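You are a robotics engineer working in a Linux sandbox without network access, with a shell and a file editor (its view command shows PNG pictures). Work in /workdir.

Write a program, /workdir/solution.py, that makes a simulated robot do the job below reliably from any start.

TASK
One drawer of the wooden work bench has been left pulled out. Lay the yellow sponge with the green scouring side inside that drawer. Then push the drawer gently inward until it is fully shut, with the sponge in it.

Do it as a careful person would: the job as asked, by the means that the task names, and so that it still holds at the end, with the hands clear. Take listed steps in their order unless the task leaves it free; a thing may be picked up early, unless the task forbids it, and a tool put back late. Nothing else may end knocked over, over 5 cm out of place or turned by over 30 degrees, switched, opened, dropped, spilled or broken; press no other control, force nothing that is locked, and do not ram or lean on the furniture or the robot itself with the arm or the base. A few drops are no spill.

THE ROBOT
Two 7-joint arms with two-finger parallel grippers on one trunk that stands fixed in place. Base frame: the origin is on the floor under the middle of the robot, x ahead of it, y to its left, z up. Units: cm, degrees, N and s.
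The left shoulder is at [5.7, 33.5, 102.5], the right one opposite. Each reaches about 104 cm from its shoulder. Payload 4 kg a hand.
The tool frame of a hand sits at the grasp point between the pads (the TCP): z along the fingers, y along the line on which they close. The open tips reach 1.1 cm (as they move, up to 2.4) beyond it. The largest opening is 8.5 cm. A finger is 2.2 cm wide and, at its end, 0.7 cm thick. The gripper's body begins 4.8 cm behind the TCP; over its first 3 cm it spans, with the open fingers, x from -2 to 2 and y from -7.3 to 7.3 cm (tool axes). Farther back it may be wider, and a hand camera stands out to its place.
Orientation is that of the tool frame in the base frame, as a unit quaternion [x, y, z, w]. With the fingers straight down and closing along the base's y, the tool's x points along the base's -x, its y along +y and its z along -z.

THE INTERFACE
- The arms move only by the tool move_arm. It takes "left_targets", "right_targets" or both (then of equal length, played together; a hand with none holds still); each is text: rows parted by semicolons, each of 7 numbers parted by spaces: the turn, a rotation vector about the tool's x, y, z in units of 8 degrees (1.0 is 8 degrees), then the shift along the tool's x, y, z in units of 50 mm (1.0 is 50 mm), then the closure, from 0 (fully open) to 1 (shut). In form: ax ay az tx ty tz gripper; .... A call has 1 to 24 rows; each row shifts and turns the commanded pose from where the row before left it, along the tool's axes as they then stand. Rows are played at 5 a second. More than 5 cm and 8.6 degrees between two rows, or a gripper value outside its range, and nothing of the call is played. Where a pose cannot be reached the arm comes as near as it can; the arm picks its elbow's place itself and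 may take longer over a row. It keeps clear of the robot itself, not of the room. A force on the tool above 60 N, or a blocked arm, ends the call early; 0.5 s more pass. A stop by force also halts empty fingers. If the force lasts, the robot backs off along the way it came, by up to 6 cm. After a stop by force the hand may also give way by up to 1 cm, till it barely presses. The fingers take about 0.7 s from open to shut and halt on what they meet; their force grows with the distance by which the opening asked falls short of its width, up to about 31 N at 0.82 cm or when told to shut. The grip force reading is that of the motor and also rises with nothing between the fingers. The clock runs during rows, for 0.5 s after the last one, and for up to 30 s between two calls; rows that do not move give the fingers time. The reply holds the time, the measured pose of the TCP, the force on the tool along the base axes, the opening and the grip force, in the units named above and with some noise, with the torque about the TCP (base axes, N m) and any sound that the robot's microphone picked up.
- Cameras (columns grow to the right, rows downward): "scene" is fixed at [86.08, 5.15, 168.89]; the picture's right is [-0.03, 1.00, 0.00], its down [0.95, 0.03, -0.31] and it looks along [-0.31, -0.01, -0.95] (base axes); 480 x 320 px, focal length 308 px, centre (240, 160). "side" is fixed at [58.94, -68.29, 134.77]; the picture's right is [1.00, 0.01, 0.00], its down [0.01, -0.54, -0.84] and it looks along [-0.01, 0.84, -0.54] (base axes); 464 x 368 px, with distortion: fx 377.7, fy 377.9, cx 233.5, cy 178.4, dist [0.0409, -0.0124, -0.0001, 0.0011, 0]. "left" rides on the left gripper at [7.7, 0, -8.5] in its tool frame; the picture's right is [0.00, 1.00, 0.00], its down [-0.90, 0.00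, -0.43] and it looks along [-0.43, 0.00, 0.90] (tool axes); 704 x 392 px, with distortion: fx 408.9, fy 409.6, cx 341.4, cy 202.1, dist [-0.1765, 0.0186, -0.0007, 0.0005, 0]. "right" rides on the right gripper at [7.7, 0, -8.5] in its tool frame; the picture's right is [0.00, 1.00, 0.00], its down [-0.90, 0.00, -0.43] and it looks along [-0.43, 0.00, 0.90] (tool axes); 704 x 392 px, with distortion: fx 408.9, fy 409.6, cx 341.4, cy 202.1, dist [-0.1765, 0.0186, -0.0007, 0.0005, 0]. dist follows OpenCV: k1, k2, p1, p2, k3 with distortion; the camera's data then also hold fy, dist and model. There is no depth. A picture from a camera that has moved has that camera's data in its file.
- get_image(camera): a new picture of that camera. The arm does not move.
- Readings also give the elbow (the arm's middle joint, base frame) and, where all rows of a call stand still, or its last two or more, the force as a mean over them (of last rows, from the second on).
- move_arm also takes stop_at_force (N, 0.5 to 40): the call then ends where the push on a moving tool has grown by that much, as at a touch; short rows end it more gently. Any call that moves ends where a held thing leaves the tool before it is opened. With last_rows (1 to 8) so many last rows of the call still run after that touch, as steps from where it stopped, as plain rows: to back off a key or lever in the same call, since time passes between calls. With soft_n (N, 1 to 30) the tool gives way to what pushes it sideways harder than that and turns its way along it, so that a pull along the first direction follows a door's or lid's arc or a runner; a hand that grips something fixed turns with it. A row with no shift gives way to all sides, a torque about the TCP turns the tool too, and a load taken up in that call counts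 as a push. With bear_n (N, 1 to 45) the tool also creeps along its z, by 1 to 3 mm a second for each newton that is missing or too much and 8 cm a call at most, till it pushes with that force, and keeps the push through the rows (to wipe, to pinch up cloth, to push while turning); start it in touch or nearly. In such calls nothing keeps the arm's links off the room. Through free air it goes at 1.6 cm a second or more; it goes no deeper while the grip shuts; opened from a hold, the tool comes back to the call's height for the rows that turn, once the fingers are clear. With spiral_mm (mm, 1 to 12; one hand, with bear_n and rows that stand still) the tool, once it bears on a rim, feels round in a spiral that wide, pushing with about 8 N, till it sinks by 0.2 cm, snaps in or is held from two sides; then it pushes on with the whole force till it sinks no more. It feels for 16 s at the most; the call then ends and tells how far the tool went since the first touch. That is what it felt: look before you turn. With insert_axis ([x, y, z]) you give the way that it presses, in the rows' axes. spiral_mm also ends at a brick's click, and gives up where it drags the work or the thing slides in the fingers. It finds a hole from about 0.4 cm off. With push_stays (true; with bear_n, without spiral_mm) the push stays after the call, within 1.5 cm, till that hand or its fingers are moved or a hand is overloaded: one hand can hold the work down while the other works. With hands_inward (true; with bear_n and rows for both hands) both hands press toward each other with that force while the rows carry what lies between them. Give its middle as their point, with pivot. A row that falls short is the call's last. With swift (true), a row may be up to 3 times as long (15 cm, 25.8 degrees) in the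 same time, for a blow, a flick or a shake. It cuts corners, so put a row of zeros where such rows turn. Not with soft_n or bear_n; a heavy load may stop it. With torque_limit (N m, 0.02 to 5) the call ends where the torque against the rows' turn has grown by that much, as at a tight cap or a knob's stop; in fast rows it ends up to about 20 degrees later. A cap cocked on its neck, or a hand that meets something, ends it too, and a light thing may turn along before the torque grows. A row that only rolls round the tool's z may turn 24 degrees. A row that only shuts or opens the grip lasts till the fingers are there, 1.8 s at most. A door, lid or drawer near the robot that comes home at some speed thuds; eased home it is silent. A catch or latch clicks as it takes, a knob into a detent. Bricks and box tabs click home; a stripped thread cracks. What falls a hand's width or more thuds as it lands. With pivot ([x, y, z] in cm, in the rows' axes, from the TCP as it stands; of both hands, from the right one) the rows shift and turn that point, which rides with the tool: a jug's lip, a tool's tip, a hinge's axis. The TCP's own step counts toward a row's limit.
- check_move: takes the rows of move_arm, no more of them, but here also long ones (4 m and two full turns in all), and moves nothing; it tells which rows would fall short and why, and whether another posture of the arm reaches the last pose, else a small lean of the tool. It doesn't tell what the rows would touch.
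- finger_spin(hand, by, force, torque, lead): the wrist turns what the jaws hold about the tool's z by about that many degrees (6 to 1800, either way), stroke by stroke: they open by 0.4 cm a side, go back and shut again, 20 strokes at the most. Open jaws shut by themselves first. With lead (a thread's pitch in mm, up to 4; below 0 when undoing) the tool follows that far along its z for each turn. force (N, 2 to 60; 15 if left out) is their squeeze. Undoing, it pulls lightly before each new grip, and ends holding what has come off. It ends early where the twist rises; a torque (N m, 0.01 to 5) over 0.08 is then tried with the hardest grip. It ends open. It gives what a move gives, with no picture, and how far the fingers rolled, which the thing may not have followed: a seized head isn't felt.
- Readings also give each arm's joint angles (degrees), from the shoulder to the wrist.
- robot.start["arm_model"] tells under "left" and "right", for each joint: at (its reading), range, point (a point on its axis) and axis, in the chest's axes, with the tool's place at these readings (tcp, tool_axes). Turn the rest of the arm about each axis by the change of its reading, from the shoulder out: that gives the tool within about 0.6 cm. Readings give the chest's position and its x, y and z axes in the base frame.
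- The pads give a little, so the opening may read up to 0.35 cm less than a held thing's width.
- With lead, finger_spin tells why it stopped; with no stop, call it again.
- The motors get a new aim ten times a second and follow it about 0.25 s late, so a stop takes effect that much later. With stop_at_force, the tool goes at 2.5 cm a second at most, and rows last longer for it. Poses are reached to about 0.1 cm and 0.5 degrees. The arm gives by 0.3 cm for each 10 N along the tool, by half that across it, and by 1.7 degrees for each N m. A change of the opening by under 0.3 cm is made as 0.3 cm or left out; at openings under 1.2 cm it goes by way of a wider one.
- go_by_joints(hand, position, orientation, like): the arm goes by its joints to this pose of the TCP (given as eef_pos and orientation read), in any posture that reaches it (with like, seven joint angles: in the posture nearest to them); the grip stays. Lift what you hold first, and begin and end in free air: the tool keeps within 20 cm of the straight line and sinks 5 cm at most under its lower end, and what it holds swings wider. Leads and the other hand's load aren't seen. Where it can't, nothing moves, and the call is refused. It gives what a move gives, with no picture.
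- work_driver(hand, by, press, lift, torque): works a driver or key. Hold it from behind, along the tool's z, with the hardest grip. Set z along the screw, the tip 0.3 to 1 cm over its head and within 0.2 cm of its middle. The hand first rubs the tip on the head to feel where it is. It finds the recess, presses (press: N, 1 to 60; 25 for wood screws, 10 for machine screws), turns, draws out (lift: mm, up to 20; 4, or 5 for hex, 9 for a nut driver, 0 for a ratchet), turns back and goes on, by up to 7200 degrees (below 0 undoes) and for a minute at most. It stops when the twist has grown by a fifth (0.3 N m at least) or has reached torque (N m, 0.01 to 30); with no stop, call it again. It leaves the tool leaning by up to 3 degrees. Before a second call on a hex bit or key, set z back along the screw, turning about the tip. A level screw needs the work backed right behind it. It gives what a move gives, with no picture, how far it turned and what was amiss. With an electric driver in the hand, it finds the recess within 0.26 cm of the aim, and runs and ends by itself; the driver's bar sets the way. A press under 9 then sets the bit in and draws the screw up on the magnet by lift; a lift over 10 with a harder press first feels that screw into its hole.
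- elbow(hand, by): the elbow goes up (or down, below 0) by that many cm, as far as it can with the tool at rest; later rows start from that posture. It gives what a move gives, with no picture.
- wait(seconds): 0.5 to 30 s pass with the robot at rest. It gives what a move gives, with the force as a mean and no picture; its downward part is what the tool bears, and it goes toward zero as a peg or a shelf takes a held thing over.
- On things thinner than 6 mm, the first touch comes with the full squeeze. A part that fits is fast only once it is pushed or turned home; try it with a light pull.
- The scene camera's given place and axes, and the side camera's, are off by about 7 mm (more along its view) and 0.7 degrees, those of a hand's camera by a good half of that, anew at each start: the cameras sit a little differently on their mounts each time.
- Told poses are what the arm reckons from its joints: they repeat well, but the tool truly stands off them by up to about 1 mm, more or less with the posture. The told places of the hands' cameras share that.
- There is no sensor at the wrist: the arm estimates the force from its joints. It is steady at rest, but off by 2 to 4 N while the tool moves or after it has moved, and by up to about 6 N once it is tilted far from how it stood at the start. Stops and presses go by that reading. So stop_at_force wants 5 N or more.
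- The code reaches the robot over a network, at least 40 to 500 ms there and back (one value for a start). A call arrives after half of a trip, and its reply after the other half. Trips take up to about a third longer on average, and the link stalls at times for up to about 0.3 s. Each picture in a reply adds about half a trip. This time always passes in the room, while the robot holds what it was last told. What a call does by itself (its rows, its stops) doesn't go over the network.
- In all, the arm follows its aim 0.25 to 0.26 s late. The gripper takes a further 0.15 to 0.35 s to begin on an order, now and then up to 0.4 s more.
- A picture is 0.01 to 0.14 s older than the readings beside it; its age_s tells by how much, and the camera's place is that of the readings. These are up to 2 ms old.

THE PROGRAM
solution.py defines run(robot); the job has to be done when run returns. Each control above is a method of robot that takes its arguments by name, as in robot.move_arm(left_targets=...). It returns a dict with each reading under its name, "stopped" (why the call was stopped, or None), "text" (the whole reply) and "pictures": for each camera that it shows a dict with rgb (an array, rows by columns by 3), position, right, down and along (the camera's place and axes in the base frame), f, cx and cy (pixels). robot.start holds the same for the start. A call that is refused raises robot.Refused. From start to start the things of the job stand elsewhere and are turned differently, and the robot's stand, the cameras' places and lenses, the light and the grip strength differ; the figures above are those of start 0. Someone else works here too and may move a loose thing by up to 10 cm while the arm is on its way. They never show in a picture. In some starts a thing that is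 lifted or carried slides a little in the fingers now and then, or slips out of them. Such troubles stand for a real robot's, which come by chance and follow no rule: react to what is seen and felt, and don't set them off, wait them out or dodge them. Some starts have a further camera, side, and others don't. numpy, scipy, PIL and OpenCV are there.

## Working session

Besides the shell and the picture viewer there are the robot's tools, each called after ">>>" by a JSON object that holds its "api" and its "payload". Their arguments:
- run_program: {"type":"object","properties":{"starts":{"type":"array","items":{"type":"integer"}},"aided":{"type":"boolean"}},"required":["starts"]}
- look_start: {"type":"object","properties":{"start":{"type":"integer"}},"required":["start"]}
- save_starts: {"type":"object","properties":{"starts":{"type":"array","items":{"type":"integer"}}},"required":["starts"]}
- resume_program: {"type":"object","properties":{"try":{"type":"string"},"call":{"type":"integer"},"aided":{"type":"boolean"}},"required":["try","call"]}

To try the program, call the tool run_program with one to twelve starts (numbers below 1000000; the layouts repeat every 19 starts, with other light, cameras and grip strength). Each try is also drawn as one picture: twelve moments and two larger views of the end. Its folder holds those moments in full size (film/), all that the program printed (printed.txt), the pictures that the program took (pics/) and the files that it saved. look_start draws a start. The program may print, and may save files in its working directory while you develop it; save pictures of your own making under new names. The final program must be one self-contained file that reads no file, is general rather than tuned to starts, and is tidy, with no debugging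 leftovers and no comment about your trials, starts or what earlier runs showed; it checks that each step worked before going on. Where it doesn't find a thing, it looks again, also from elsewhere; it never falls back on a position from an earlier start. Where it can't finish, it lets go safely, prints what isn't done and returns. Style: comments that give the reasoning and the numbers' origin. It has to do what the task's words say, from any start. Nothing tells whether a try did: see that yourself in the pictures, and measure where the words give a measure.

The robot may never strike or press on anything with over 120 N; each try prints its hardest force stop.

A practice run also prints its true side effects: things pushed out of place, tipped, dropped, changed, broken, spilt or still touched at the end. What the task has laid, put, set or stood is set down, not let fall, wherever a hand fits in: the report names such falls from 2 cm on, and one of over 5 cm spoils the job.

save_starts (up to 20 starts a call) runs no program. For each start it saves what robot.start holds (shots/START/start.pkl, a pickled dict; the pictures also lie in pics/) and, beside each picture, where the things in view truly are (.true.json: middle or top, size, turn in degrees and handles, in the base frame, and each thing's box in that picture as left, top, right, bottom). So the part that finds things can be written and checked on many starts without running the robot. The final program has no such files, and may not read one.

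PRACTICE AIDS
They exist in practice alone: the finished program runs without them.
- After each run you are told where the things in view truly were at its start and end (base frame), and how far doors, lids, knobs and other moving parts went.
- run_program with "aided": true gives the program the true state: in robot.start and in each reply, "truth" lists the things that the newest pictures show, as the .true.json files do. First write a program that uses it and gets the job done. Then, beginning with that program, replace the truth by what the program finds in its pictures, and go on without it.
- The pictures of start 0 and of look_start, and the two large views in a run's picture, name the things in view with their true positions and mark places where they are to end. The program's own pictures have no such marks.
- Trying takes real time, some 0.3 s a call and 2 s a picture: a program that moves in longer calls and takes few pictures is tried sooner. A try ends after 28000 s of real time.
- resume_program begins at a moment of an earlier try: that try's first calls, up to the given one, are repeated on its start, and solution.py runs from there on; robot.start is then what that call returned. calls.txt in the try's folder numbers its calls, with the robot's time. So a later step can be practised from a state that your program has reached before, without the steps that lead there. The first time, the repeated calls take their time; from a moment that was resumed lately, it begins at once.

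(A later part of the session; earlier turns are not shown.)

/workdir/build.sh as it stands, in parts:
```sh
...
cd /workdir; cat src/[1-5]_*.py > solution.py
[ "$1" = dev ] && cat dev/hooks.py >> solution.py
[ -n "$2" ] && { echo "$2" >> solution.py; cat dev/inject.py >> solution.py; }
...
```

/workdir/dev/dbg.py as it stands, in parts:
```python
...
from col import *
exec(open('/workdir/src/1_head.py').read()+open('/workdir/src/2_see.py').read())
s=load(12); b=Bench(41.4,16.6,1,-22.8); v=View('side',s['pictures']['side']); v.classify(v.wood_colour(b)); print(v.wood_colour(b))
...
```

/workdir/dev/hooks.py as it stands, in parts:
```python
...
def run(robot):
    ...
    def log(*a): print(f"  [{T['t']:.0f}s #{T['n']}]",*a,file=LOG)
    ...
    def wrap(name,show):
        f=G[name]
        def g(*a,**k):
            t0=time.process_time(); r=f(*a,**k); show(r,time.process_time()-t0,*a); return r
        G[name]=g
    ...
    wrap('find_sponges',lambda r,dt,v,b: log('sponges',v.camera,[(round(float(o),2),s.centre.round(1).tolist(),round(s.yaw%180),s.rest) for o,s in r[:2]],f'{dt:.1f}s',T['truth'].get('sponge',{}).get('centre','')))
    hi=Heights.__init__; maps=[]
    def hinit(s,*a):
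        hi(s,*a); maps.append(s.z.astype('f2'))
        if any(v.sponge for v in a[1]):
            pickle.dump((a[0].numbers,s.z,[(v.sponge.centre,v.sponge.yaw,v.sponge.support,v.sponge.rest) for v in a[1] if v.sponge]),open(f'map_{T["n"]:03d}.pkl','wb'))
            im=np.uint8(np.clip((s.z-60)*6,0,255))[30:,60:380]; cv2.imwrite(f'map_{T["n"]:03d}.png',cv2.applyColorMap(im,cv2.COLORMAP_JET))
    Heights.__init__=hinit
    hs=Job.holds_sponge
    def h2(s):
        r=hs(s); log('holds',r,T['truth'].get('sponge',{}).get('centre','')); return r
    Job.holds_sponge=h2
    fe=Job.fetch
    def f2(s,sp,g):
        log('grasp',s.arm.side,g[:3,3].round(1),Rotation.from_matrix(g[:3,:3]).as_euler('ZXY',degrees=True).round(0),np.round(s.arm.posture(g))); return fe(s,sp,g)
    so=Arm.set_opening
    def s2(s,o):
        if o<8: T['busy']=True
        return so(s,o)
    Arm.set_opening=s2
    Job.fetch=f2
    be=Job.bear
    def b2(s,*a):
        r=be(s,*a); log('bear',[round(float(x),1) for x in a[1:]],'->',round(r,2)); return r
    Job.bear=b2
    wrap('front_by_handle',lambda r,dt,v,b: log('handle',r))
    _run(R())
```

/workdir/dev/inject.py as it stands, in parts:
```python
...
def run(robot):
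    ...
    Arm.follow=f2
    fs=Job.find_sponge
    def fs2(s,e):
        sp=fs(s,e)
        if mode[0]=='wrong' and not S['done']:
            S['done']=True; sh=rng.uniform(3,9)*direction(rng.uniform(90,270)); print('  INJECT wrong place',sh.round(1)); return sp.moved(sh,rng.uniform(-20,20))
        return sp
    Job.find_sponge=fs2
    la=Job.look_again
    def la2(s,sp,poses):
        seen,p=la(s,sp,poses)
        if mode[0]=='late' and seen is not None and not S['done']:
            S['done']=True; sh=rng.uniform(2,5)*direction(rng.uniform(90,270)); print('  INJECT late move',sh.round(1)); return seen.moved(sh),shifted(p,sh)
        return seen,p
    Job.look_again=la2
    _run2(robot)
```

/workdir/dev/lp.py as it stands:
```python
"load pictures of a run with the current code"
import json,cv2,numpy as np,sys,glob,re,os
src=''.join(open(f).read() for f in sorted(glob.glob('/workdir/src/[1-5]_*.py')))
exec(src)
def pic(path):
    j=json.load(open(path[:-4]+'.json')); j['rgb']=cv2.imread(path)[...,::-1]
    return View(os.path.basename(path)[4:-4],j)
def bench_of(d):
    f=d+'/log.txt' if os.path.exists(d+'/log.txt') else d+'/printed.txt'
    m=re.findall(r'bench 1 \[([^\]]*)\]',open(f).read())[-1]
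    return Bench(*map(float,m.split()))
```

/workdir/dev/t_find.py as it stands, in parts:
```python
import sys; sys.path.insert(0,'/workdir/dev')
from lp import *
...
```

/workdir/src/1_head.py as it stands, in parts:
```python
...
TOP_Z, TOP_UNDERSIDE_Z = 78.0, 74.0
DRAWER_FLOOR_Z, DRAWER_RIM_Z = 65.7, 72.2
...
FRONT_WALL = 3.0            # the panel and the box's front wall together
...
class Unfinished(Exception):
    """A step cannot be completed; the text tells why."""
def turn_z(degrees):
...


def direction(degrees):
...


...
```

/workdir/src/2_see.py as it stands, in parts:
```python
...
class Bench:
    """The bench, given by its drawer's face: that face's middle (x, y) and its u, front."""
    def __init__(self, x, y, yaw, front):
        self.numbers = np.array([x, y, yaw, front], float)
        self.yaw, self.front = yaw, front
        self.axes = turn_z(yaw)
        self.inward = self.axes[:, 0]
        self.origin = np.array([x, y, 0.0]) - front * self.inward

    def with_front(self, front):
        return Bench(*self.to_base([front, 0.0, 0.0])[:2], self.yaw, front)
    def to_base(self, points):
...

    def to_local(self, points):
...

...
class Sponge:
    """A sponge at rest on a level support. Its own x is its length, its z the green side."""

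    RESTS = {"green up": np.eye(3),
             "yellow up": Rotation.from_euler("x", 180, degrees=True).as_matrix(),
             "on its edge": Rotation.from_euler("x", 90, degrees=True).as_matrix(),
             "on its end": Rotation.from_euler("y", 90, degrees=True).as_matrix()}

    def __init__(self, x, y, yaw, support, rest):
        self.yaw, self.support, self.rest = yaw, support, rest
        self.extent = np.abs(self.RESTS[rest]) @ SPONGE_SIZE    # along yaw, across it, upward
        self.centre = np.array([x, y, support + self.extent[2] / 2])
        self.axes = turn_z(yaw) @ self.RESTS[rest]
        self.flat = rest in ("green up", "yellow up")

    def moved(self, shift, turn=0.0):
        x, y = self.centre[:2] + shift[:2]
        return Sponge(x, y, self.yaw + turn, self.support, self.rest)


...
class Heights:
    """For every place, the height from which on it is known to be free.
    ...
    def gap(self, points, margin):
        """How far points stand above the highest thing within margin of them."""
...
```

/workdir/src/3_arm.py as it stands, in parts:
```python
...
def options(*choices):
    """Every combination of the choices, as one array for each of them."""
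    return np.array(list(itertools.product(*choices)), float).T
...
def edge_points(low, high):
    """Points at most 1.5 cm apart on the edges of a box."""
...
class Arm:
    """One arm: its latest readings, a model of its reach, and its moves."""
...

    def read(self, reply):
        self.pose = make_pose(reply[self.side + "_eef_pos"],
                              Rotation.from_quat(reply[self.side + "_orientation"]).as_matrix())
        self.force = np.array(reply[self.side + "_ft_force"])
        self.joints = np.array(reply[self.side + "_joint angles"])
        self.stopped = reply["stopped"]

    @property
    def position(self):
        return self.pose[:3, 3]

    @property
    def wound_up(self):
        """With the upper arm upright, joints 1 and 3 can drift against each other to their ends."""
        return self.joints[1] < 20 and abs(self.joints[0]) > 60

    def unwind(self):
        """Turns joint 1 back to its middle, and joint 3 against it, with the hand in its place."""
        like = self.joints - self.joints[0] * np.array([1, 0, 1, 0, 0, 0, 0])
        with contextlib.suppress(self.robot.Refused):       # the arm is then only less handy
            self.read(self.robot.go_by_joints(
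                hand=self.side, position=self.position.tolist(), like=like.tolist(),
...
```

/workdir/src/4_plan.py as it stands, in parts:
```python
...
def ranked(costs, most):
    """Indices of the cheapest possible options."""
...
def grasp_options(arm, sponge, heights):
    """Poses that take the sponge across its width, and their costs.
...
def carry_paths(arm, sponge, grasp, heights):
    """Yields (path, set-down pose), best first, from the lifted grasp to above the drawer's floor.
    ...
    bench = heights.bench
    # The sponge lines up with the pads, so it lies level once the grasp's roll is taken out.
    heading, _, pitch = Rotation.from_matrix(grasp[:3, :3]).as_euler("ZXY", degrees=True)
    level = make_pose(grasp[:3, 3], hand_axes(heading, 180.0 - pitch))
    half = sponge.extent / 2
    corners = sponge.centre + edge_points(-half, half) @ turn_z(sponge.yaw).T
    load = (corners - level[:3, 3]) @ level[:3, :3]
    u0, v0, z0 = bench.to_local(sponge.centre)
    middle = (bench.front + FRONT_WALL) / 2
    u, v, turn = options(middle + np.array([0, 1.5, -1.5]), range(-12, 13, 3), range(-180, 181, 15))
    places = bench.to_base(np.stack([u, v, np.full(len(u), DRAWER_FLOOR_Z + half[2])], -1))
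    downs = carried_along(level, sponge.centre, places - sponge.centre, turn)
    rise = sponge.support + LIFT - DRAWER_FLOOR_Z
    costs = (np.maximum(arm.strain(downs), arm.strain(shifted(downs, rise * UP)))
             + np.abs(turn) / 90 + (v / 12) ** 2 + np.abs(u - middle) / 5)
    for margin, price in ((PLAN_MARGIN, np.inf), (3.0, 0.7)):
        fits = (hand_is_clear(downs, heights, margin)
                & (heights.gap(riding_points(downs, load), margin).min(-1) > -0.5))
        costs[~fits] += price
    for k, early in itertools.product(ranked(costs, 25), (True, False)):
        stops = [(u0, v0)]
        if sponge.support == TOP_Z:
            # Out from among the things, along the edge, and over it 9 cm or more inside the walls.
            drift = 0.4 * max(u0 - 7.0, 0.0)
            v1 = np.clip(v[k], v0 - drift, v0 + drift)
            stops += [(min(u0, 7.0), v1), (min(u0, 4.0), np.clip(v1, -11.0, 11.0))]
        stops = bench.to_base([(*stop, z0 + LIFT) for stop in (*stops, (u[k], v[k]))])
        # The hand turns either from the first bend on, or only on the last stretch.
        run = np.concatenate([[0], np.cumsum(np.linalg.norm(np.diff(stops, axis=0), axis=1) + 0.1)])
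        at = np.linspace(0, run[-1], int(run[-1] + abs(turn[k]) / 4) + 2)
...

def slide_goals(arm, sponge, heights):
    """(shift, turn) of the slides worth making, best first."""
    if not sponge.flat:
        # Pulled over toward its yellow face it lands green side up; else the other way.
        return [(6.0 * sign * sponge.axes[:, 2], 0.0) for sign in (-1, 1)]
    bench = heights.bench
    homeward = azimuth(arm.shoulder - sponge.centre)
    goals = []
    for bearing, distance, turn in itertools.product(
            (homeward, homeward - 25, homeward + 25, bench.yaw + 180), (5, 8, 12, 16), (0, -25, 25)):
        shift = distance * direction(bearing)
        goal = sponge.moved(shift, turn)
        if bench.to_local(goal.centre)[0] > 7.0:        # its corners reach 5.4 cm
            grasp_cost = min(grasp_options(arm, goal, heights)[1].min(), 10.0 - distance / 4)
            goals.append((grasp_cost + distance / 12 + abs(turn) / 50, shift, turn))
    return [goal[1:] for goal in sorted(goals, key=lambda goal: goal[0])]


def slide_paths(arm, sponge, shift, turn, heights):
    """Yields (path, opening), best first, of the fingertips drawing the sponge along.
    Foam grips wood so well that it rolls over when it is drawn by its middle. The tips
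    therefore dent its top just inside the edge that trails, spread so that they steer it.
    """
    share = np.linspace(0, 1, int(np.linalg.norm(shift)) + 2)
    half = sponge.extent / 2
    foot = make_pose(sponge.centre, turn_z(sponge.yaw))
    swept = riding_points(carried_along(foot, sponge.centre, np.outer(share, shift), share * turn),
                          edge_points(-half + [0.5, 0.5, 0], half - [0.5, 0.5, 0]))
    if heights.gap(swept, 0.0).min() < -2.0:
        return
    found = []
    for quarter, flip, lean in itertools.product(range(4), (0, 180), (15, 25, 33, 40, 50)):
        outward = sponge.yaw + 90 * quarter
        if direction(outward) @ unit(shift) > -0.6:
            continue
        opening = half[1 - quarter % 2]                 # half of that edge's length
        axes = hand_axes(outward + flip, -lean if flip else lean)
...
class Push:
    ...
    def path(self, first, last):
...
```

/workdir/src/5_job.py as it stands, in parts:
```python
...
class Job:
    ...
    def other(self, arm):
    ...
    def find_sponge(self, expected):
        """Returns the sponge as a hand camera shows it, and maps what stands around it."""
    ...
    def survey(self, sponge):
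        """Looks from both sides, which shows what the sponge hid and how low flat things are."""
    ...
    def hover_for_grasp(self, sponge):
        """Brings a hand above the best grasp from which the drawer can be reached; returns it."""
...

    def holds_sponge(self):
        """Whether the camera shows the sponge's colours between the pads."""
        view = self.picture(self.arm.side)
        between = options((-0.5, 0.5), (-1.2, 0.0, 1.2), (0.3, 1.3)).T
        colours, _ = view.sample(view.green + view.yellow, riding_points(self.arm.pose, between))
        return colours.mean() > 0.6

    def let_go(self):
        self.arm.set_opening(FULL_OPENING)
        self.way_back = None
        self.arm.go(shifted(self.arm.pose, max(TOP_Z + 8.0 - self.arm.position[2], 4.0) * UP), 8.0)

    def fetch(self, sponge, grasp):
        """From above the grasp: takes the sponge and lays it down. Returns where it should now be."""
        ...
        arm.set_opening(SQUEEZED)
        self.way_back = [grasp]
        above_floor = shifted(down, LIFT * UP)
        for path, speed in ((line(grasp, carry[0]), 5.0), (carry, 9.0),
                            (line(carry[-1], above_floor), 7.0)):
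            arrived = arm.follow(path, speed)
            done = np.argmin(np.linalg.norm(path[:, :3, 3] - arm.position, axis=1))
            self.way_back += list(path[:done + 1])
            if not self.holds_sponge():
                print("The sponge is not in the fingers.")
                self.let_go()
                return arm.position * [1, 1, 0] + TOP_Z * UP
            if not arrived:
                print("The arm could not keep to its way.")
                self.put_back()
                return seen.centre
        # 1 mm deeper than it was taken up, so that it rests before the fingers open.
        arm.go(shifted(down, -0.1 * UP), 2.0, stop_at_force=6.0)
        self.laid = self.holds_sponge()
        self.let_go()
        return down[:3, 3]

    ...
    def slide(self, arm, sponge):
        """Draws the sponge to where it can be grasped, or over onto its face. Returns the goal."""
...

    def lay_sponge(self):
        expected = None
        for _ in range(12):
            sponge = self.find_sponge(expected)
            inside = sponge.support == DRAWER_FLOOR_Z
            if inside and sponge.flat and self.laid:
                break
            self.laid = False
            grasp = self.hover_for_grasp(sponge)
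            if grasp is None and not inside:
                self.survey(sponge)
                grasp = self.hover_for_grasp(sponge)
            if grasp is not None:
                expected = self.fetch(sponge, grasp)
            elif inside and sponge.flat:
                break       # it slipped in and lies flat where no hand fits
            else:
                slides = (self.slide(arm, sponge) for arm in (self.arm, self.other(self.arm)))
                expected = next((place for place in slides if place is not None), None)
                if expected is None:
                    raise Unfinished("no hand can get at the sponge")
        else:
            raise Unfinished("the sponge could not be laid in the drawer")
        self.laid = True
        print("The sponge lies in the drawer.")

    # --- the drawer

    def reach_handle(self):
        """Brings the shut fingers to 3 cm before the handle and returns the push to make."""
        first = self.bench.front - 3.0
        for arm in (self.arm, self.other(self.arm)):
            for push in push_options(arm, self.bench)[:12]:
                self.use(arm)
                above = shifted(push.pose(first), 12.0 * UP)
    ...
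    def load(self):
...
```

```bash
cd /workdir && grep -A40 "grasp [lr]" runs/042_start204/log.txt | grep -v check | cut -c1-200 | head -30; echo; grep -A22 "grasp [lr]" runs/042_start210/log.txt | cut -c1-200; for d in runs/041*; do grep -B1 "holds" $d/log.txt | grep -o ' w [0-9.]* [0-9.]*' | tr '\n' ' '; echo; done
```

```text
  [52s #23] grasp left [81.  -6.8 81.1] [ 150.   -5. -145.] [ 67.  38. -25.]
  [56s #26] l [81.44, -7.0, 81.21] q [35, 67, 16, 47, -18, 32, 10] F [-0.4, -3.7, -0.8] w 8.52 0.1 
  [59s #28] l [81.46, -7.1, 81.46] q [35, 67, 16, 47, -18, 32, 11] F [-0.9, -1.6, 3.8] w 4.77 5.5 
  [60s #29] l [81.43, -7.1, 83.91] q [32, 65, 13, 45, -20, 36, 12] F [0.4, 1.1, 1.2] w 4.71 4.1 
  [60s #30] holds True [82.4, -7.5, 81.7]
  [65s #31] l [53.25, 6.48, 84.2] q [8, 35, -21, 120, -8, -7, 28] F [0.4, -1.4, 0.0] w 4.71 4.0 
  INJECT drop ('drop', 1, 0.8, 1) [-4.9 -5.1 84.2]
  HEARD at 66s heard: thud
  [66s #32] l [53.24, 6.49, 84.14] q [8, 35, -21, 120, -8, -7, 28] F [0.9, -1.8, 0.4] w 8.52 0.0  heard: thud
  [67s #33] l [50.16, 8.41, 84.12] q [2, 34, -26, 126, -5, -10, 29] F [0.3, -1.8, 0.4] w 8.52 0.1 
  [69s #34] l [50.17, 8.41, 84.12] q [2, 34, -26, 126, -4, -10, 29] F [0.2, -1.8, 0.3] w 4.65 0.1 
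  [70s #35] l [49.47, 8.89, 84.13] q [0, 34, -28, 127, -3, -10, 29] F [-0.5, -1.0, 0.9] w 4.65 0.1 
  [70s #36] holds False [46.1, -1.4, 67.3]
The sponge is not in the fingers.
  [72s #37] l [49.49, 8.9, 84.12] q [0, 34, -28, 127, -3, -10, 29] F [-0.5, -1.0, 0.9] w 8.52 0.1 
  [73s #38] l [49.53, 8.89, 88.19] q [-3, 28, -30, 125, -4, -2, 28] F [-1.7, -1.0, -0.1] w 8.52 0.1 
  [78s #40] l [41.12, 8.83, 102.89] q [-2, 26, -55, 88, 22, 77, 124] F [1.5, -1.0, 0.9] w 8.52 0.1 
  [78s #41] sponges left [(0.87, [45.4, -1.4, 67.3], 89, 'yellow up'), (0.87, [45.5, -1.4, 67.3], 89, 'yellow up')] 2.1s [46.1, -1.4, 67.3]
  [82s #43] l [31.9, -1.42, 103.05] q [17, 27, -55, 87, 22, 78, 106] F [-0.2, -1.1, -0.5] w 8.52 0.0 
  [82s #44] sponges left [(0.87, [45.7, -1.3, 67.3], 90, 'yellow up'), (0.87, [45.7, -1.3, 67.3], 90, 'yellow up')] 2.1s [46.1, -1.4, 67.3]
The sponge lies in the drawer.
  [87s #46] l [27.6, 11.41, 81.99] q [20, 27, -38, 133, 47, 29, 83] F [-2.2, -1.1, -0.5] w 8.52 0.0 
  [90s #47] l [27.6, 11.39, 82.02] q [20, 27, -38, 133, 47, 29, 83] F [-2.1, -1.1, -0.4] w 0.0 26.4 
  [95s #48] l [27.67, 11.5, 70.48] q [36, 46, -17, 137, 109, 17, 23] F [-1.5, -0.8, -1.6] w 0.0 26.2 
  [96s #49] l [27.68, 11.54, 70.05] q [36, 47, -18, 137, 110, 18, 22] F [-1.7, -0.9, -2.1] w 0.0 26.5 
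  [99s #50] l [34.68, 11.57, 69.71] q [33, 48, -14, 132, 115, 21, 23] F [-12.6, -2.4, 0.5] w 0.0 23.2 
  [99s #50] bear [-17.5, 2.5, 40.0] -> -18.41
  [103s #51] l [42.48, 11.59, 69.36] q [29, 52, -16, 130, 126, 34, 17] F [-12.2, -4.2, -2.7] w 0.0 22.9 
  [103s #51] bear [-10.4, 2.5, 40.0] -> -10.5
  [107s #52] l [50.28, 11.59, 69.15] q [27, 55, -13, 122, 129, 34, 20] F [-12.8, -3.3, 1.8] w 0.0 22.9 

  [38s #14] grasp left [79.5 19.3 80.8] [ 135.    0. -160.] [66. 53. 29.]
  [42s #17] l [80.03, 19.06, 80.94] q [16, 65, 32, 49, -49, 62, 62] F [0.5, 1.7, 0.6] w 8.51 0.0 
  [45s #19] l [80.09, 19.1, 81.16] q [16, 65, 32, 49, -49, 62, 62] F [-0.3, 2.7, 5.4] w 4.62 7.1 
  [47s #20] l [80.01, 19.01, 83.64] q [16, 64, 32, 46, -47, 65, 59] F [0.2, 0.5, -1.0] w 4.07 4.1 
  [47s #21] holds True [80.1, 18.9, 81.7]
  [51s #22] l [50.15, 21.84, 83.65] q [50, 33, 45, 123, -59, 21, 41] F [0.9, 1.8, -0.3] w 4.77 5.1 
  [51s #23] holds True [50.3, 21.8, 81.8]
  [52s #24] l [50.24, 21.82, 81.91] q [47, 34, 40, 124, -64, 18, 45] F [0.2, 2.1, 1.0] w 4.77 5.4 
  INJECT drop ('drop', 2, 0.1, 0.6) [-8.9  0.1 81.9]
  HEARD at 54s heard: thud
  [54s #25] l [50.22, 21.77, 81.93] q [47, 34, 40, 124, -64, 18, 44] F [0.3, 2.5, 0.1] w 8.51 0.0  heard: thud
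  [56s #26] l [50.24, 21.77, 78.11] q [34, 37, 22, 125, -81, 7, 62] F [-1.2, 2.6, 1.3] w 8.51 0.0 
  [57s #27] l [50.24, 21.76, 78.11] q [34, 37, 22, 125, -81, 7, 62] F [-1.1, 2.7, 1.3] w 4.62 0.1 
  [59s #28] l [50.21, 21.74, 71.54] q [43, 51, 35, 126, -119, 22, 95] F [0.9, 0.7, 1.6] w 4.62 0.0 
  [59s #29] holds True [50.3, 22.7, 67.3]
  [61s #30] l [50.27, 21.78, 70.3] q [44, 54, 36, 125, -122, 24, 96] F [0.2, 0.9, 4.2] w 4.66 0.7 stopped in row 6 (left hand): the force on the tool changed by as much as was asked; the c
  [61s #31] holds True [50.3, 22.7, 67.3]
  [63s #32] l [50.25, 21.73, 70.23] q [44, 54, 36, 125, -122, 24, 96] F [0.8, 1.6, 1.9] w 8.51 0.1 
  [66s #33] l [50.14, 21.86, 85.9] q [53, 30, 49, 122, -51, 24, 34] F [0.7, 2.3, 0.1] w 8.51 0.1 
  [71s #35] l [40.3, 21.69, 99.16] q [48, 8, 33, 110, -4, 59, 126] F [1.3, 2.0, -0.2] w 8.51 0.0 
  [73s #36] l [37.37, 21.67, 103.01] q [44, 5, 27, 105, -2, 71, 163] F [0.3, 2.5, 1.2] w 8.51 0.0 
  [73s #37] sponges left [(0.89, [50.0, 22.6, 67.3], 179, 'green up'), (0.89, [50.0, 22.6, 67.3], 179, 'green up')] 0.6s [50.2, 22.6, 67.3]
  [73s #37] sponges left [(0.89, [50.0, 22.6, 67.3], 179, 'green up'), (0.89, [50.0, 22.6, 67.3], 179, 'green up')] 0.6s [50.2, 22.6, 67.3]
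 w 4.84 5.3  w 4.84 5.9  w 4.84 5.4  w 4.92 6.3 
 w 4.77 5.3  w 4.77 5.7  w 4.77 5.6  w 4.77 6.3 
 w 4.75 4.8  w 4.75 5.0  w 4.75 5.1  w 4.79 5.3 
 w 4.59 4.7  w 4.59 5.4  w 4.59 5.3  w 4.62 6.6 
 w 4.67 6.0  w 4.67 5.4  w 4.67 5.8  w 4.67 6.8 
 w 4.68 5.1  w 4.68 5.9  w 4.68 5.1  w 4.72 6.4 
 w 4.75 5.5  w 4.75 6.1  w 4.75 5.6  w 4.75 6.3 

 w 4.76 5.0  w 4.76 5.0  w 4.76 4.6  w 4.76 6.2 
 w 4.81 4.7  w 4.81 4.4  w 4.81 5.1  w 4.88 7.0 
 w 5.24 4.1  w 4.72 5.5  w 4.72 4.2  w 4.76 6.6 
 w 4.76 4.8  w 4.76 5.4  w 4.76 5.2  w 4.8 5.6 
```

View /workdir/runs/042_start204/film.png

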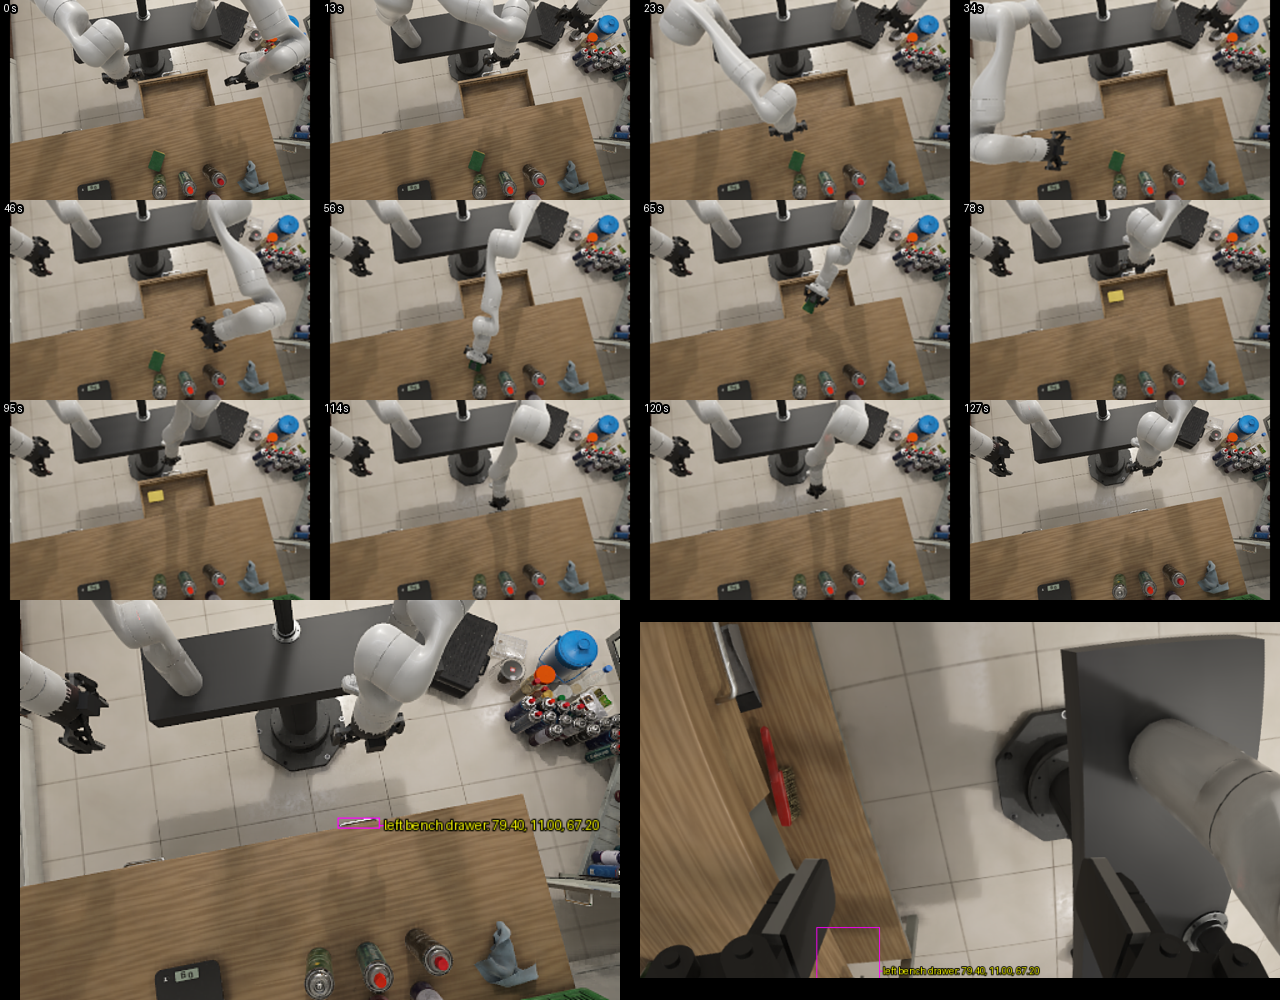

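```bash
cd /workdir && for d in runs/013* runs/035* runs/041* runs/042*; do grep -B1 "holds" $d/log.txt | grep -o ' w [0-9.]* [0-9.]*' | awk -v d=$d '{print $3,$2,d}'; done | sort -n | awk '{printf "%s/%s  ",$1,$2} END{print ""}' | cut -c1-700; grep -h ' w [0-9.]* ' runs/0{13,35,41,42}*/log.txt | grep -o ' w [0-9.]* [0-9.]*' | awk '$2>8{print $3}' | sort -n | tail -3; grep -B4 -A4 "w 5.24" runs/041*/log.txt | cut -c1-200; cat runs/042_start210/calls.txt | sed -n 18,24p
```

```text
0.0/4.59  0.0/4.6  0.0/4.6  0.0/4.62  0.1/4.59  0.1/4.59  0.1/4.64  0.1/4.64  0.1/4.65  0.1/4.65  0.7/4.66  3.5/4.47  3.6/5.28  4.0/4.75  4.1/4.07  4.1/4.71  4.1/5.24  4.2/4.72  4.3/4.72  4.3/4.75  4.4/4.72  4.4/4.75  4.4/4.81  4.5/4.72  4.5/4.76  4.5/4.76  4.6/4.76  4.6/4.76  4.6/4.86  4.7/4.59  4.7/4.81  4.8/4.75  4.8/4.76  4.8/4.76  4.8/4.76  5.0/4.73  5.0/4.75  5.0/4.76  5.0/4.76  5.0/4.8  5.0/4.86  5.1/4.68  5.1/4.68  5.1/4.71  5.1/4.75  5.1/4.76  5.1/4.77  5.1/4.81  5.2/4.73  5.2/4.73  5.2/4.76  5.2/4.76  5.3/4.53  5.3/4.59  5.3/4.64  5.3/4.75  5.3/4.76  5.3/4.77  5.3/4.79  5.3/4.8  5.3/4.81  5.3/4.84  5.4/4.59  5.4/4.64  5.4/4.67  5.4/4.73  5.4/4.76  5.4/4.76  5.4/4.76  5.4/4.77  5.4/
0.2
0.3
0.9
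runs/041_start8007/log.txt-  [37s #14] grasp right [ 80.9 -28.9  81.1] [-121.    5. -160.] [68. 58. 56.]
runs/041_start8007/log.txt-  [37s #15] sponges right [(0.86, [81.4, -28.1, 79.6], 60, 'green up'), (0.86, [81.4, -28.1, 79.6], 59, 'green up')] 0.9s [81.5, -28.5, 79.6]
runs/041_start8007/log.txt-  [42s #17] r [81.16, -28.4, 81.03] q [-14, 70, -38, 43, 23, 59, 55] F [0.1, -1.3, -0.2] w 8.53 0.0 
runs/041_start8007/log.txt-  [44s #19] r [81.2, -28.44, 81.36] q [-14, 69, -38, 43, 23, 59, 55] F [0.0, -1.8, 2.7] w 4.76 6.9 
runs/041_start8007/log.txt:  [46s #20] r [81.18, -28.3, 83.83] q [-12, 72, -39, 30, 20, 73, 57] F [0.0, -2.1, -0.7] w 5.24 4.1 
runs/041_start8007/log.txt-  [46s #21] holds True [81.4, -28.2, 81.7]
runs/041_start8007/log.txt-  [52s #22] r [65.29, 6.79, 84.12] q [24, 54, -20, 66, 23, 43, -12] F [0.9, -0.5, -0.4] w 4.72 4.8 
runs/041_start8007/log.txt-  [53s #23] r [59.9, 11.62, 84.16] q [34, 52, -15, 69, 23, 42, -25] F [-0.1, -1.5, -1.5] w 4.72 5.5 
runs/041_start8007/log.txt-  [53s #24] holds True [60.1, 11.7, 82.1]
18 42.1 s get_image
19 45.1 s move_arm
20 47.0 s move_arm
21 47.0 s get_image
22 51.2 s move_arm
23 51.3 s get_image
24 52.3 s move_arm
```

```bash
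cd /workdir && python3 - <<'E'
p='src/3_arm.py'; s=open(p).read()
s=s.replace('''        self.joints = np.array''','''        self.grip_force = reply[self.side + "_grasp_force"]
        self.joints = np.array''')
s=s.replace('''    @property
    def wound_up(self):''','''    @property
    def holding(self):
        """Squeezed foam pushes back with about 5 N; parted, empty fingers read under 1 N."""
        return self.grip_force > 2.0

    @property
    def wound_up(self):''')
open(p,'w').write(s)

p='src/4_plan.py'; s=open(p).read()
a=s.index('def slide_goals('); b=s.index('    homeward = ')
s=s[:a]+'''def slide_goals(arm, sponge, heights):
    """(shift, turn) of the slides worth making, best first."""
    bench = heights.bench
    if not sponge.flat:
        # Pulled over toward its yellow face it lands green side up; else the other way.
        return [(6.0 * sign * sponge.axes[:, 2], 0.0) for sign in (-1, 1)]
    if sponge.in_drawer:
        _, v, z = bench.to_local(sponge.centre)
        shift = bench.to_base([bench.middle, np.clip(v, -9.0, 9.0), z]) - sponge.centre
        return [(shift, 0.0)] if np.linalg.norm(shift) > 1.5 else []
'''+s[b:]
s=s.replace('''    middle = (bench.front + FRONT_WALL) / 2
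    u, v, turn = options(middle + np.array([0, 1.5, -1.5]), range(-12, 13, 3), range(-180, 181, 15))
''','''    u, v, turn = options(bench.middle + np.array([0, 1.5, -1.5]), range(-12, 13, 3),
                         range(-180, 181, 15))
''').replace("np.abs(u - middle)","np.abs(u - bench.middle)").replace("if sponge.support == TOP_Z:","if not sponge.in_drawer:")
open(p,'w').write(s)

p='src/2_see.py'; s=open(p).read()
s=s.replace('''        self.origin = np.array([x, y, 0.0]) - front * self.inward
''','''        self.origin = np.array([x, y, 0.0]) - front * self.inward
        self.middle = (front + FRONT_WALL) / 2      # the u halfway along the drawer's open part
''')
s=s.replace('''        self.flat = rest in ("green up", "yellow up")
''','''        self.flat = rest in ("green up", "yellow up")
        self.in_drawer = support == DRAWER_FLOOR_Z
''')
open(p,'w').write(s)

p='src/5_job.py'; s=open(p).read()
a=s.index('    def holds_sponge('); b=s.index('    def let_go(')
s=s[:a]+s[b:]
s=s.replace("if not self.holds_sponge():","if not arm.holding:").replace("self.laid = self.holds_sponge()","self.laid = arm.holding")
a=s.index('    def lay_sponge('); b=s.index('    # --- the drawer')
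s=s[:a]+'''    def move_sponge(self, sponge):
        """Takes the sponge one step on. Returns where it should now be; None if out of reach."""
        self.laid = False
        grasp = self.hover_for_grasp(sponge)
        if grasp is None and not sponge.in_drawer:
            self.survey(sponge)
            grasp = self.hover_for_grasp(sponge)
        if grasp is not None:
            return self.fetch(sponge, grasp)
        slides = (self.slide(arm, sponge) for arm in (self.arm, self.other(self.arm)))
        return next((place for place in slides if place is not None), None)

    def lay_sponge(self):
        sponge = self.find_sponge(None)
        for _ in range(12):
            expected = self.move_sponge(sponge)
            if expected is None:
                break
            sponge = self.find_sponge(expected)
            if sponge.in_drawer and sponge.flat and self.laid:
                break
        # One that slipped in where no hand fits may stay, if it passes under the top.
        if not sponge.in_drawer or DRAWER_FLOOR_Z + sponge.extent[2] > DRAWER_RIM_Z:
            raise Unfinished("no hand could get the sponge to lie in the drawer")
        print("The sponge lies in the drawer." if self.laid else
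              "The sponge slipped into the drawer and could not be laid anew.")

'''+s[b:]
open(p,'w').write(s)
p='dev/hooks.py'; s=open(p).read()
a=s.index('    hs=Job.holds_sponge'); b=s.index('    fe=Job.fetch')
s=s[:a]+s[b:]
s=s.replace("    wrap('front_by_handle'","""    la=Job.look_again
    def la2(s,sp,p):
        r=la(s,sp,p); log('again',None if r[0] is None else (r[0].centre.round(1),round(r[0].yaw%180)),T['truth'].get('sponge',{}).get('centre','')); return r
    Job.look_again=la2
    wrap('front_by_handle'""")
open(p,'w').write(s)
E
cat > dev/t_plan.py <<'E'
import sys; sys.path.insert(0,'/workdir/dev')
from lp import *
import pickle,collections,time
class R:
    def __init__(s,k): s.start=pickle.load(open(f'/workdir/shots/{k%19}/start.pkl','rb'))
def can_grasp(arms,sp,H):
    for arm in arms:
        P,c=grasp_options(arm,sp,H)
        for k in ranked(c,12):
            if next(carry_paths(arm,sp,P[k],H),None): return True
    return False
def plan(arms,sp,H,depth=0):
    if sp.flat and can_grasp(arms,sp,H): return 'g'
    if depth==3: return 'X'
    for arm in arms:
        for sh,t in slide_goals(arm,sp,H):
            if next(slide_paths(arm,sp,sh,t,H),None):
                return 's'+(plan(arms,sp.moved(sh,t),H,depth+1) if sp.flat else '')
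    return 'X'
mode=sys.argv[1]; N=int(sys.argv[2]); rng=np.random.default_rng(0)
for d in sys.argv[3:]:
    k=int(d.split('start')[1]); r=R(k); arms=[Arm(r,'left'),Arm(r,'right')]
    maps=sorted(glob.glob(d+'/map_*.pkl')); nums,z,sps=pickle.load(open(maps[min(1,len(maps)-2)] if mode=='top' else maps[-1],'rb'))
    b=Bench(*nums); H=Heights(b,[]); H.z=z; out=[]; bad=[]; t0=time.time()
    while len(out)<N:
        if mode=='top':
            c,yaw,_,_=sps[0]; c=c+10*np.sqrt(rng.uniform())*direction(rng.uniform(0,360)); sp=Sponge(c[0],c[1],yaw+rng.uniform(-30,30),TOP_Z,'green up')
            if b.to_local(c)[0]<5: continue
        else:
            c=b.to_base([rng.uniform(-20,2),rng.uniform(-16,16),0]); sp=Sponge(c[0],c[1],rng.uniform(0,360),DRAWER_FLOOR_Z,'green up' if mode=='in' else 'on its edge')
        pts=sp.centre+edge_points(-sp.extent/2+[.3,.3,0],sp.extent/2-[.3,.3,0])@turn_z(sp.yaw).T
        if mode=='top' and H.gap(pts,0).min()<-0.5: continue
        if mode!='top':
            l=b.to_local(pts)
            if l[:,0].min()<b.front+3.2 or np.abs(l[:,1]).max()>19.5: continue
        out.append(plan(arms,sp,H))
        if 'X' in out[-1]: bad.append((*b.to_local(sp.centre)[:2].round().astype(int).tolist(),round(sp.yaw-b.yaw)%180,out[-1]) if mode!='top' else (*sp.centre[:2].round().astype(int).tolist(),round(sp.yaw)%180,out[-1]))
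    print(k%19,dict(collections.Counter(out)),bad,f'{time.time()-t0:.0f}s',flush=True)
E
(python3 dev/t_plan.py in 40 runs/041_start{1000,3002,6005} runs/035_start102 > /tmp/a.txt &  python3 dev/t_plan.py edge 40 runs/041_start{1000,3002,6005} runs/035_start102 > /tmp/b.txt; wait); cat /tmp/a.txt /tmp/b.txt
```

```text
12 {'g': 18, 'X': 19, 'sg': 3} [(1, 10, 1, 'X'), (-1, -15, 83, 'X'), (2, 6, 54, 'X'), (-5, -4, 49, 'X'), (-4, 1, 112, 'X'), (0, -9, 44, 'X'), (-15, 12, 21, 'X'), (-2, -9, 19, 'X'), (1, -1, 93, 'X'), (1, -12, 83, 'X'), (0, 15, 5, 'X'), (-1, 15, 165, 'X'), (-2, -1, 84, 'X'), (-2, 14, 96, 'X'), (-3, 0, 155, 'X'), (0, -9, 45, 'X'), (-2, 2, 104, 'X'), (1, -4, 19, 'X'), (-2, -3, 119, 'X')] 2s
0 {'sg': 5, 'X': 26, 'g': 9} [(1, -12, 131, 'X'), (-1, 0, 124, 'X'), (2, -6, 66, 'X'), (-1, 10, 60, 'X'), (1, 14, 89, 'X'), (-1, -8, 51, 'X'), (-5, 7, 60, 'X'), (-8, -13, 173, 'X'), (2, 3, 115, 'X'), (-16, 6, 70, 'X'), (-4, -13, 142, 'X'), (-1, -1, 148, 'X'), (-3, 13, 46, 'X'), (-6, 0, 59, 'X'), (-2, 0, 176, 'X'), (-6, 13, 23, 'X'), (-2, -4, 117, 'X'), (2, 9, 175, 'X'), (-4, 9, 108, 'X'), (-4, 11, 50, 'X'), (-5, 10, 173, 'X'), (-1, -2, 173, 'X'), (1, 0, 91, 'X'), (0, -1, 131, 'X'), (1, 6, 116, 'X'), (0, 3, 14, 'X')] 4s
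1 {'X': 26, 'g': 12, 'sg': 2} [(-4, 2, 117, 'X'), (-3, -2, 32, 'X'), (-5, -6, 63, 'X'), (-5, -4, 119, 'X'), (1, -10, 4, 'X'), (-3, 2, 80, 'X'), (-4, 5, 40, 'X'), (0, -5, 86, 'X'), (-2, 3, 172, 'X'), (-14, -14, 6, 'X'), (-15, 8, 52, 'X'), (-4, -13, 127, 'X'), (-1, 10, 141, 'X'), (-2, 8, 69, 'X'), (0, 10, 64, 'X'), (-4, -13, 153, 'X'), (2, -8, 119, 'X'), (2, 11, 100, 'X'), (0, 4, 128, 'X'), (-5, 8, 39, 'X'), (-9, -1, 103, 'X'), (-15, 6, 70, 'X'), (-4, 11, 64, 'X'), (1, -4, 59, 'X'), (-1, 13, 17, 'X'), (-16, 4, 104, 'X')] 2s
7 {'g': 14, 'sg': 8, 'sX': 3, 'X': 15} [(-11, 11, 74, 'sX'), (-1, 14, 139, 'X'), (1, 13, 31, 'X'), (-6, -8, 21, 'X'), (-3, 4, 162, 'X'), (-4, 0, 45, 'X'), (-3, 11, 139, 'X'), (-1, -6, 48, 'X'), (0, -2, 12, 'X'), (-14, 12, 143, 'X'), (0, -11, 99, 'X'), (0, -3, 4, 'X'), (-2, 3, 92, 'X'), (-3, 0, 120, 'X'), (-6, 6, 76, 'sX'), (-11, -12, 104, 'sX'), (-4, -11, 113, 'X'), (-14, 14, 54, 'X')] 4s
12 {'X': 20, 's': 20} [(-6, -7, 15, 'X'), (-7, 7, 16, 'X'), (1, 10, 1, 'X'), (-1, -15, 83, 'X'), (-6, -4, 179, 'X'), (2, 6, 54, 'X'), (-5, -4, 49, 'X'), (0, -9, 44, 'X'), (-2, -9, 19, 'X'), (-16, 14, 132, 'X'), (1, -1, 93, 'X'), (1, -12, 83, 'X'), (0, 15, 5, 'X'), (-1, 15, 165, 'X'), (-2, -1, 84, 'X'), (-3, 0, 155, 'X'), (0, -9, 45, 'X'), (-2, 2, 104, 'X'), (1, -4, 19, 'X'), (-7, 11, 52, 'X')] 0s
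0 {'X': 27, 's': 13} [(-2, -3, 119, 'X'), (1, -12, 131, 'X'), (-1, 0, 124, 'X'), (2, -6, 66, 'X'), (-1, 10, 60, 'X'), (1, 14, 89, 'X'), (-1, -8, 51, 'X'), (-11, 13, 22, 'X'), (-7, -10, 9, 'X'), (-8, -13, 173, 'X'), (2, 3, 115, 'X'), (-7, 3, 166, 'X'), (-4, -13, 142, 'X'), (-1, -1, 148, 'X'), (-3, 13, 46, 'X'), (-2, 0, 176, 'X'), (-16, 15, 108, 'X'), (-6, 13, 23, 'X'), (-2, -4, 117, 'X'), (2, 9, 175, 'X'), (-11, 12, 31, 'X'), (-4, 11, 50, 'X'), (-5, 10, 173, 'X'), (-1, -2, 173, 'X'), (1, 0, 91, 'X'), (0, -1, 131, 'X'), (-7, -13, 141, 'X')] 0s
1 {'s': 18, 'X': 22} [(1, 6, 116, 'X'), (0, 3, 14, 'X'), (-4, 2, 117, 'X'), (-8, 10, 179, 'X'), (-12, -11, 141, 'X'), (-3, -2, 32, 'X'), (-9, 13, 31, 'X'), (1, -10, 4, 'X'), (-4, 5, 40, 'X'), (0, -5, 86, 'X'), (-2, 3, 172, 'X'), (-7, -10, 171, 'X'), (-4, -13, 127, 'X'), (-1, 10, 141, 'X'), (-2, 8, 69, 'X'), (0, 10, 64, 'X'), (-4, -13, 153, 'X'), (2, -8, 119, 'X'), (-4, 15, 27, 'X'), (2, 11, 100, 'X'), (0, 4, 128, 'X'), (-5, 8, 39, 'X')] 0s
7 {'s': 23, 'X': 17} [(-16, 15, 107, 'X'), (1, -4, 104, 'X'), (-1, 13, 63, 'X'), (-12, 2, 55, 'X'), (-7, -5, 154, 'X'), (-1, 14, 139, 'X'), (1, 13, 31, 'X'), (-7, 0, 165, 'X'), (-6, -8, 21, 'X'), (-3, 4, 162, 'X'), (-4, 0, 45, 'X'), (-3, 11, 139, 'X'), (-1, -6, 48, 'X'), (0, -2, 12, 'X'), (0, -11, 99, 'X'), (-12, -1, 123, 'X'), (0, -3, 4, 'X')] 0s
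```

```bash
cd /workdir && sed -i 's/    if heights.gap(swept, 0.0).min() < -2.0:/    if not sponge.in_drawer and heights.gap(swept, 0.0).min() < -2.0:/' src/4_plan.py && (python3 dev/t_plan.py in 40 runs/041_start{1000,3002,6005} runs/035_start102 > /tmp/a.txt &  python3 dev/t_plan.py edge 40 runs/041_start{1000,3002,6005} runs/035_start102 > /tmp/b.txt; wait); cat /tmp/a.txt /tmp/b.txt
```

```text
12 {'g': 18, 'X': 19, 'sg': 3} [(1, 10, 1, 'X'), (-1, -15, 83, 'X'), (2, 6, 54, 'X'), (-5, -4, 49, 'X'), (-4, 1, 112, 'X'), (0, -9, 44, 'X'), (-15, 12, 21, 'X'), (-2, -9, 19, 'X'), (1, -1, 93, 'X'), (1, -12, 83, 'X'), (0, 15, 5, 'X'), (-1, 15, 165, 'X'), (-2, -1, 84, 'X'), (-2, 14, 96, 'X'), (-3, 0, 155, 'X'), (0, -9, 45, 'X'), (-2, 2, 104, 'X'), (1, -4, 19, 'X'), (-2, -3, 119, 'X')] 2s
0 {'sg': 5, 'X': 26, 'g': 9} [(1, -12, 131, 'X'), (-1, 0, 124, 'X'), (2, -6, 66, 'X'), (-1, 10, 60, 'X'), (1, 14, 89, 'X'), (-1, -8, 51, 'X'), (-5, 7, 60, 'X'), (-8, -13, 173, 'X'), (2, 3, 115, 'X'), (-16, 6, 70, 'X'), (-4, -13, 142, 'X'), (-1, -1, 148, 'X'), (-3, 13, 46, 'X'), (-6, 0, 59, 'X'), (-2, 0, 176, 'X'), (-6, 13, 23, 'X'), (-2, -4, 117, 'X'), (2, 9, 175, 'X'), (-4, 9, 108, 'X'), (-4, 11, 50, 'X'), (-5, 10, 173, 'X'), (-1, -2, 173, 'X'), (1, 0, 91, 'X'), (0, -1, 131, 'X'), (1, 6, 116, 'X'), (0, 3, 14, 'X')] 4s
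1 {'X': 26, 'g': 12, 'sg': 2} [(-4, 2, 117, 'X'), (-3, -2, 32, 'X'), (-5, -6, 63, 'X'), (-5, -4, 119, 'X'), (1, -10, 4, 'X'), (-3, 2, 80, 'X'), (-4, 5, 40, 'X'), (0, -5, 86, 'X'), (-2, 3, 172, 'X'), (-14, -14, 6, 'X'), (-15, 8, 52, 'X'), (-4, -13, 127, 'X'), (-1, 10, 141, 'X'), (-2, 8, 69, 'X'), (0, 10, 64, 'X'), (-4, -13, 153, 'X'), (2, -8, 119, 'X'), (2, 11, 100, 'X'), (0, 4, 128, 'X'), (-5, 8, 39, 'X'), (-9, -1, 103, 'X'), (-15, 6, 70, 'X'), (-4, 11, 64, 'X'), (1, -4, 59, 'X'), (-1, 13, 17, 'X'), (-16, 4, 104, 'X')] 2s
7 {'g': 14, 'sg': 8, 'sX': 3, 'X': 15} [(-11, 11, 74, 'sX'), (-1, 14, 139, 'X'), (1, 13, 31, 'X'), (-6, -8, 21, 'X'), (-3, 4, 162, 'X'), (-4, 0, 45, 'X'), (-3, 11, 139, 'X'), (-1, -6, 48, 'X'), (0, -2, 12, 'X'), (-14, 12, 143, 'X'), (0, -11, 99, 'X'), (0, -3, 4, 'X'), (-2, 3, 92, 'X'), (-3, 0, 120, 'X'), (-6, 6, 76, 'sX'), (-11, -12, 104, 'sX'), (-4, -11, 113, 'X'), (-14, 14, 54, 'X')] 4s
12 {'X': 19, 's': 21} [(-6, -7, 15, 'X'), (-7, 7, 16, 'X'), (1, 10, 1, 'X'), (-1, -15, 83, 'X'), (-6, -4, 179, 'X'), (2, 6, 54, 'X'), (-5, -4, 49, 'X'), (0, -9, 44, 'X'), (-2, -9, 19, 'X'), (1, -1, 93, 'X'), (1, -12, 83, 'X'), (0, 15, 5, 'X'), (-1, 15, 165, 'X'), (-2, -1, 84, 'X'), (-3, 0, 155, 'X'), (0, -9, 45, 'X'), (-2, 2, 104, 'X'), (1, -4, 19, 'X'), (-7, 11, 52, 'X')] 1s
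0 {'X': 24, 's': 16} [(-2, -3, 119, 'X'), (1, -12, 131, 'X'), (-1, 0, 124, 'X'), (2, -6, 66, 'X'), (-1, 10, 60, 'X'), (1, 14, 89, 'X'), (-1, -8, 51, 'X'), (-7, -10, 9, 'X'), (-8, -13, 173, 'X'), (2, 3, 115, 'X'), (-7, 3, 166, 'X'), (-4, -13, 142, 'X'), (-1, -1, 148, 'X'), (-3, 13, 46, 'X'), (-2, 0, 176, 'X'), (-6, 13, 23, 'X'), (-2, -4, 117, 'X'), (2, 9, 175, 'X'), (-4, 11, 50, 'X'), (-5, 10, 173, 'X'), (-1, -2, 173, 'X'), (1, 0, 91, 'X'), (0, -1, 131, 'X'), (-7, -13, 141, 'X')] 1s
1 {'s': 19, 'X': 21} [(1, 6, 116, 'X'), (0, 3, 14, 'X'), (-4, 2, 117, 'X'), (-8, 10, 179, 'X'), (-12, -11, 141, 'X'), (-3, -2, 32, 'X'), (1, -10, 4, 'X'), (-4, 5, 40, 'X'), (0, -5, 86, 'X'), (-2, 3, 172, 'X'), (-7, -10, 171, 'X'), (-4, -13, 127, 'X'), (-1, 10, 141, 'X'), (-2, 8, 69, 'X'), (0, 10, 64, 'X'), (-4, -13, 153, 'X'), (2, -8, 119, 'X'), (-4, 15, 27, 'X'), (2, 11, 100, 'X'), (0, 4, 128, 'X'), (-5, 8, 39, 'X')] 1s
7 {'s': 25, 'X': 15} [(1, -4, 104, 'X'), (-1, 13, 63, 'X'), (-12, 2, 55, 'X'), (-7, -5, 154, 'X'), (-1, 14, 139, 'X'), (1, 13, 31, 'X'), (-7, 0, 165, 'X'), (-6, -8, 21, 'X'), (-3, 4, 162, 'X'), (-4, 0, 45, 'X'), (-3, 11, 139, 'X'), (-1, -6, 48, 'X'), (0, -2, 12, 'X'), (0, -11, 99, 'X'), (0, -3, 4, 'X')] 1s
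```

```bash
cd /workdir && (timeout 560 python3 dev/t_plan.py top 20 runs/041_start{1000,3002,6005,2001,4003,7006,8007} > /tmp/a.txt &  timeout 560 python3 dev/t_plan.py top 20 runs/041_start{9008,10009,11010,12011} runs/035_start{102,105} runs/013_start{11,16,17,18} > /tmp/b.txt; wait); cat /tmp/a.txt /tmp/b.txt
```

```text
12 {'g': 20} [] 1s
0 {'g': 7, 'sg': 7, 'X': 6} [(97, 1, 101, 'X'), (97, -7, 96, 'X'), (90, 3, 58, 'X'), (95, -9, 83, 'X'), (96, -2, 108, 'X'), (98, -6, 96, 'X')] 6s
1 {'g': 18, 'sg': 2} [] 2s
6 {'g': 20} [] 1s
13 {'g': 20} [] 1s
14 {'X': 2, 'g': 16, 'sg': 2} [(86, -14, 160, 'X'), (84, 0, 127, 'X')] 5s
8 {'g': 20} [] 1s
2 {'g': 19, 'sg': 1} [] 1s
15 {'g': 19, 'sg': 1} [] 3s
9 {'sg': 12, 'g': 8} [] 3s
3 {'g': 19, 'sg': 1} [] 1s
7 {'sg': 7, 'g': 13} [] 12s
10 {'g': 20} [] 3s
11 {'g': 20} [] 1s
16 {'g': 20} [] 1s
17 {'g': 17, 'X': 1, 'sg': 2} [(86, 22, 132, 'X')] 3s
18 {'g': 20} [] 1s
```

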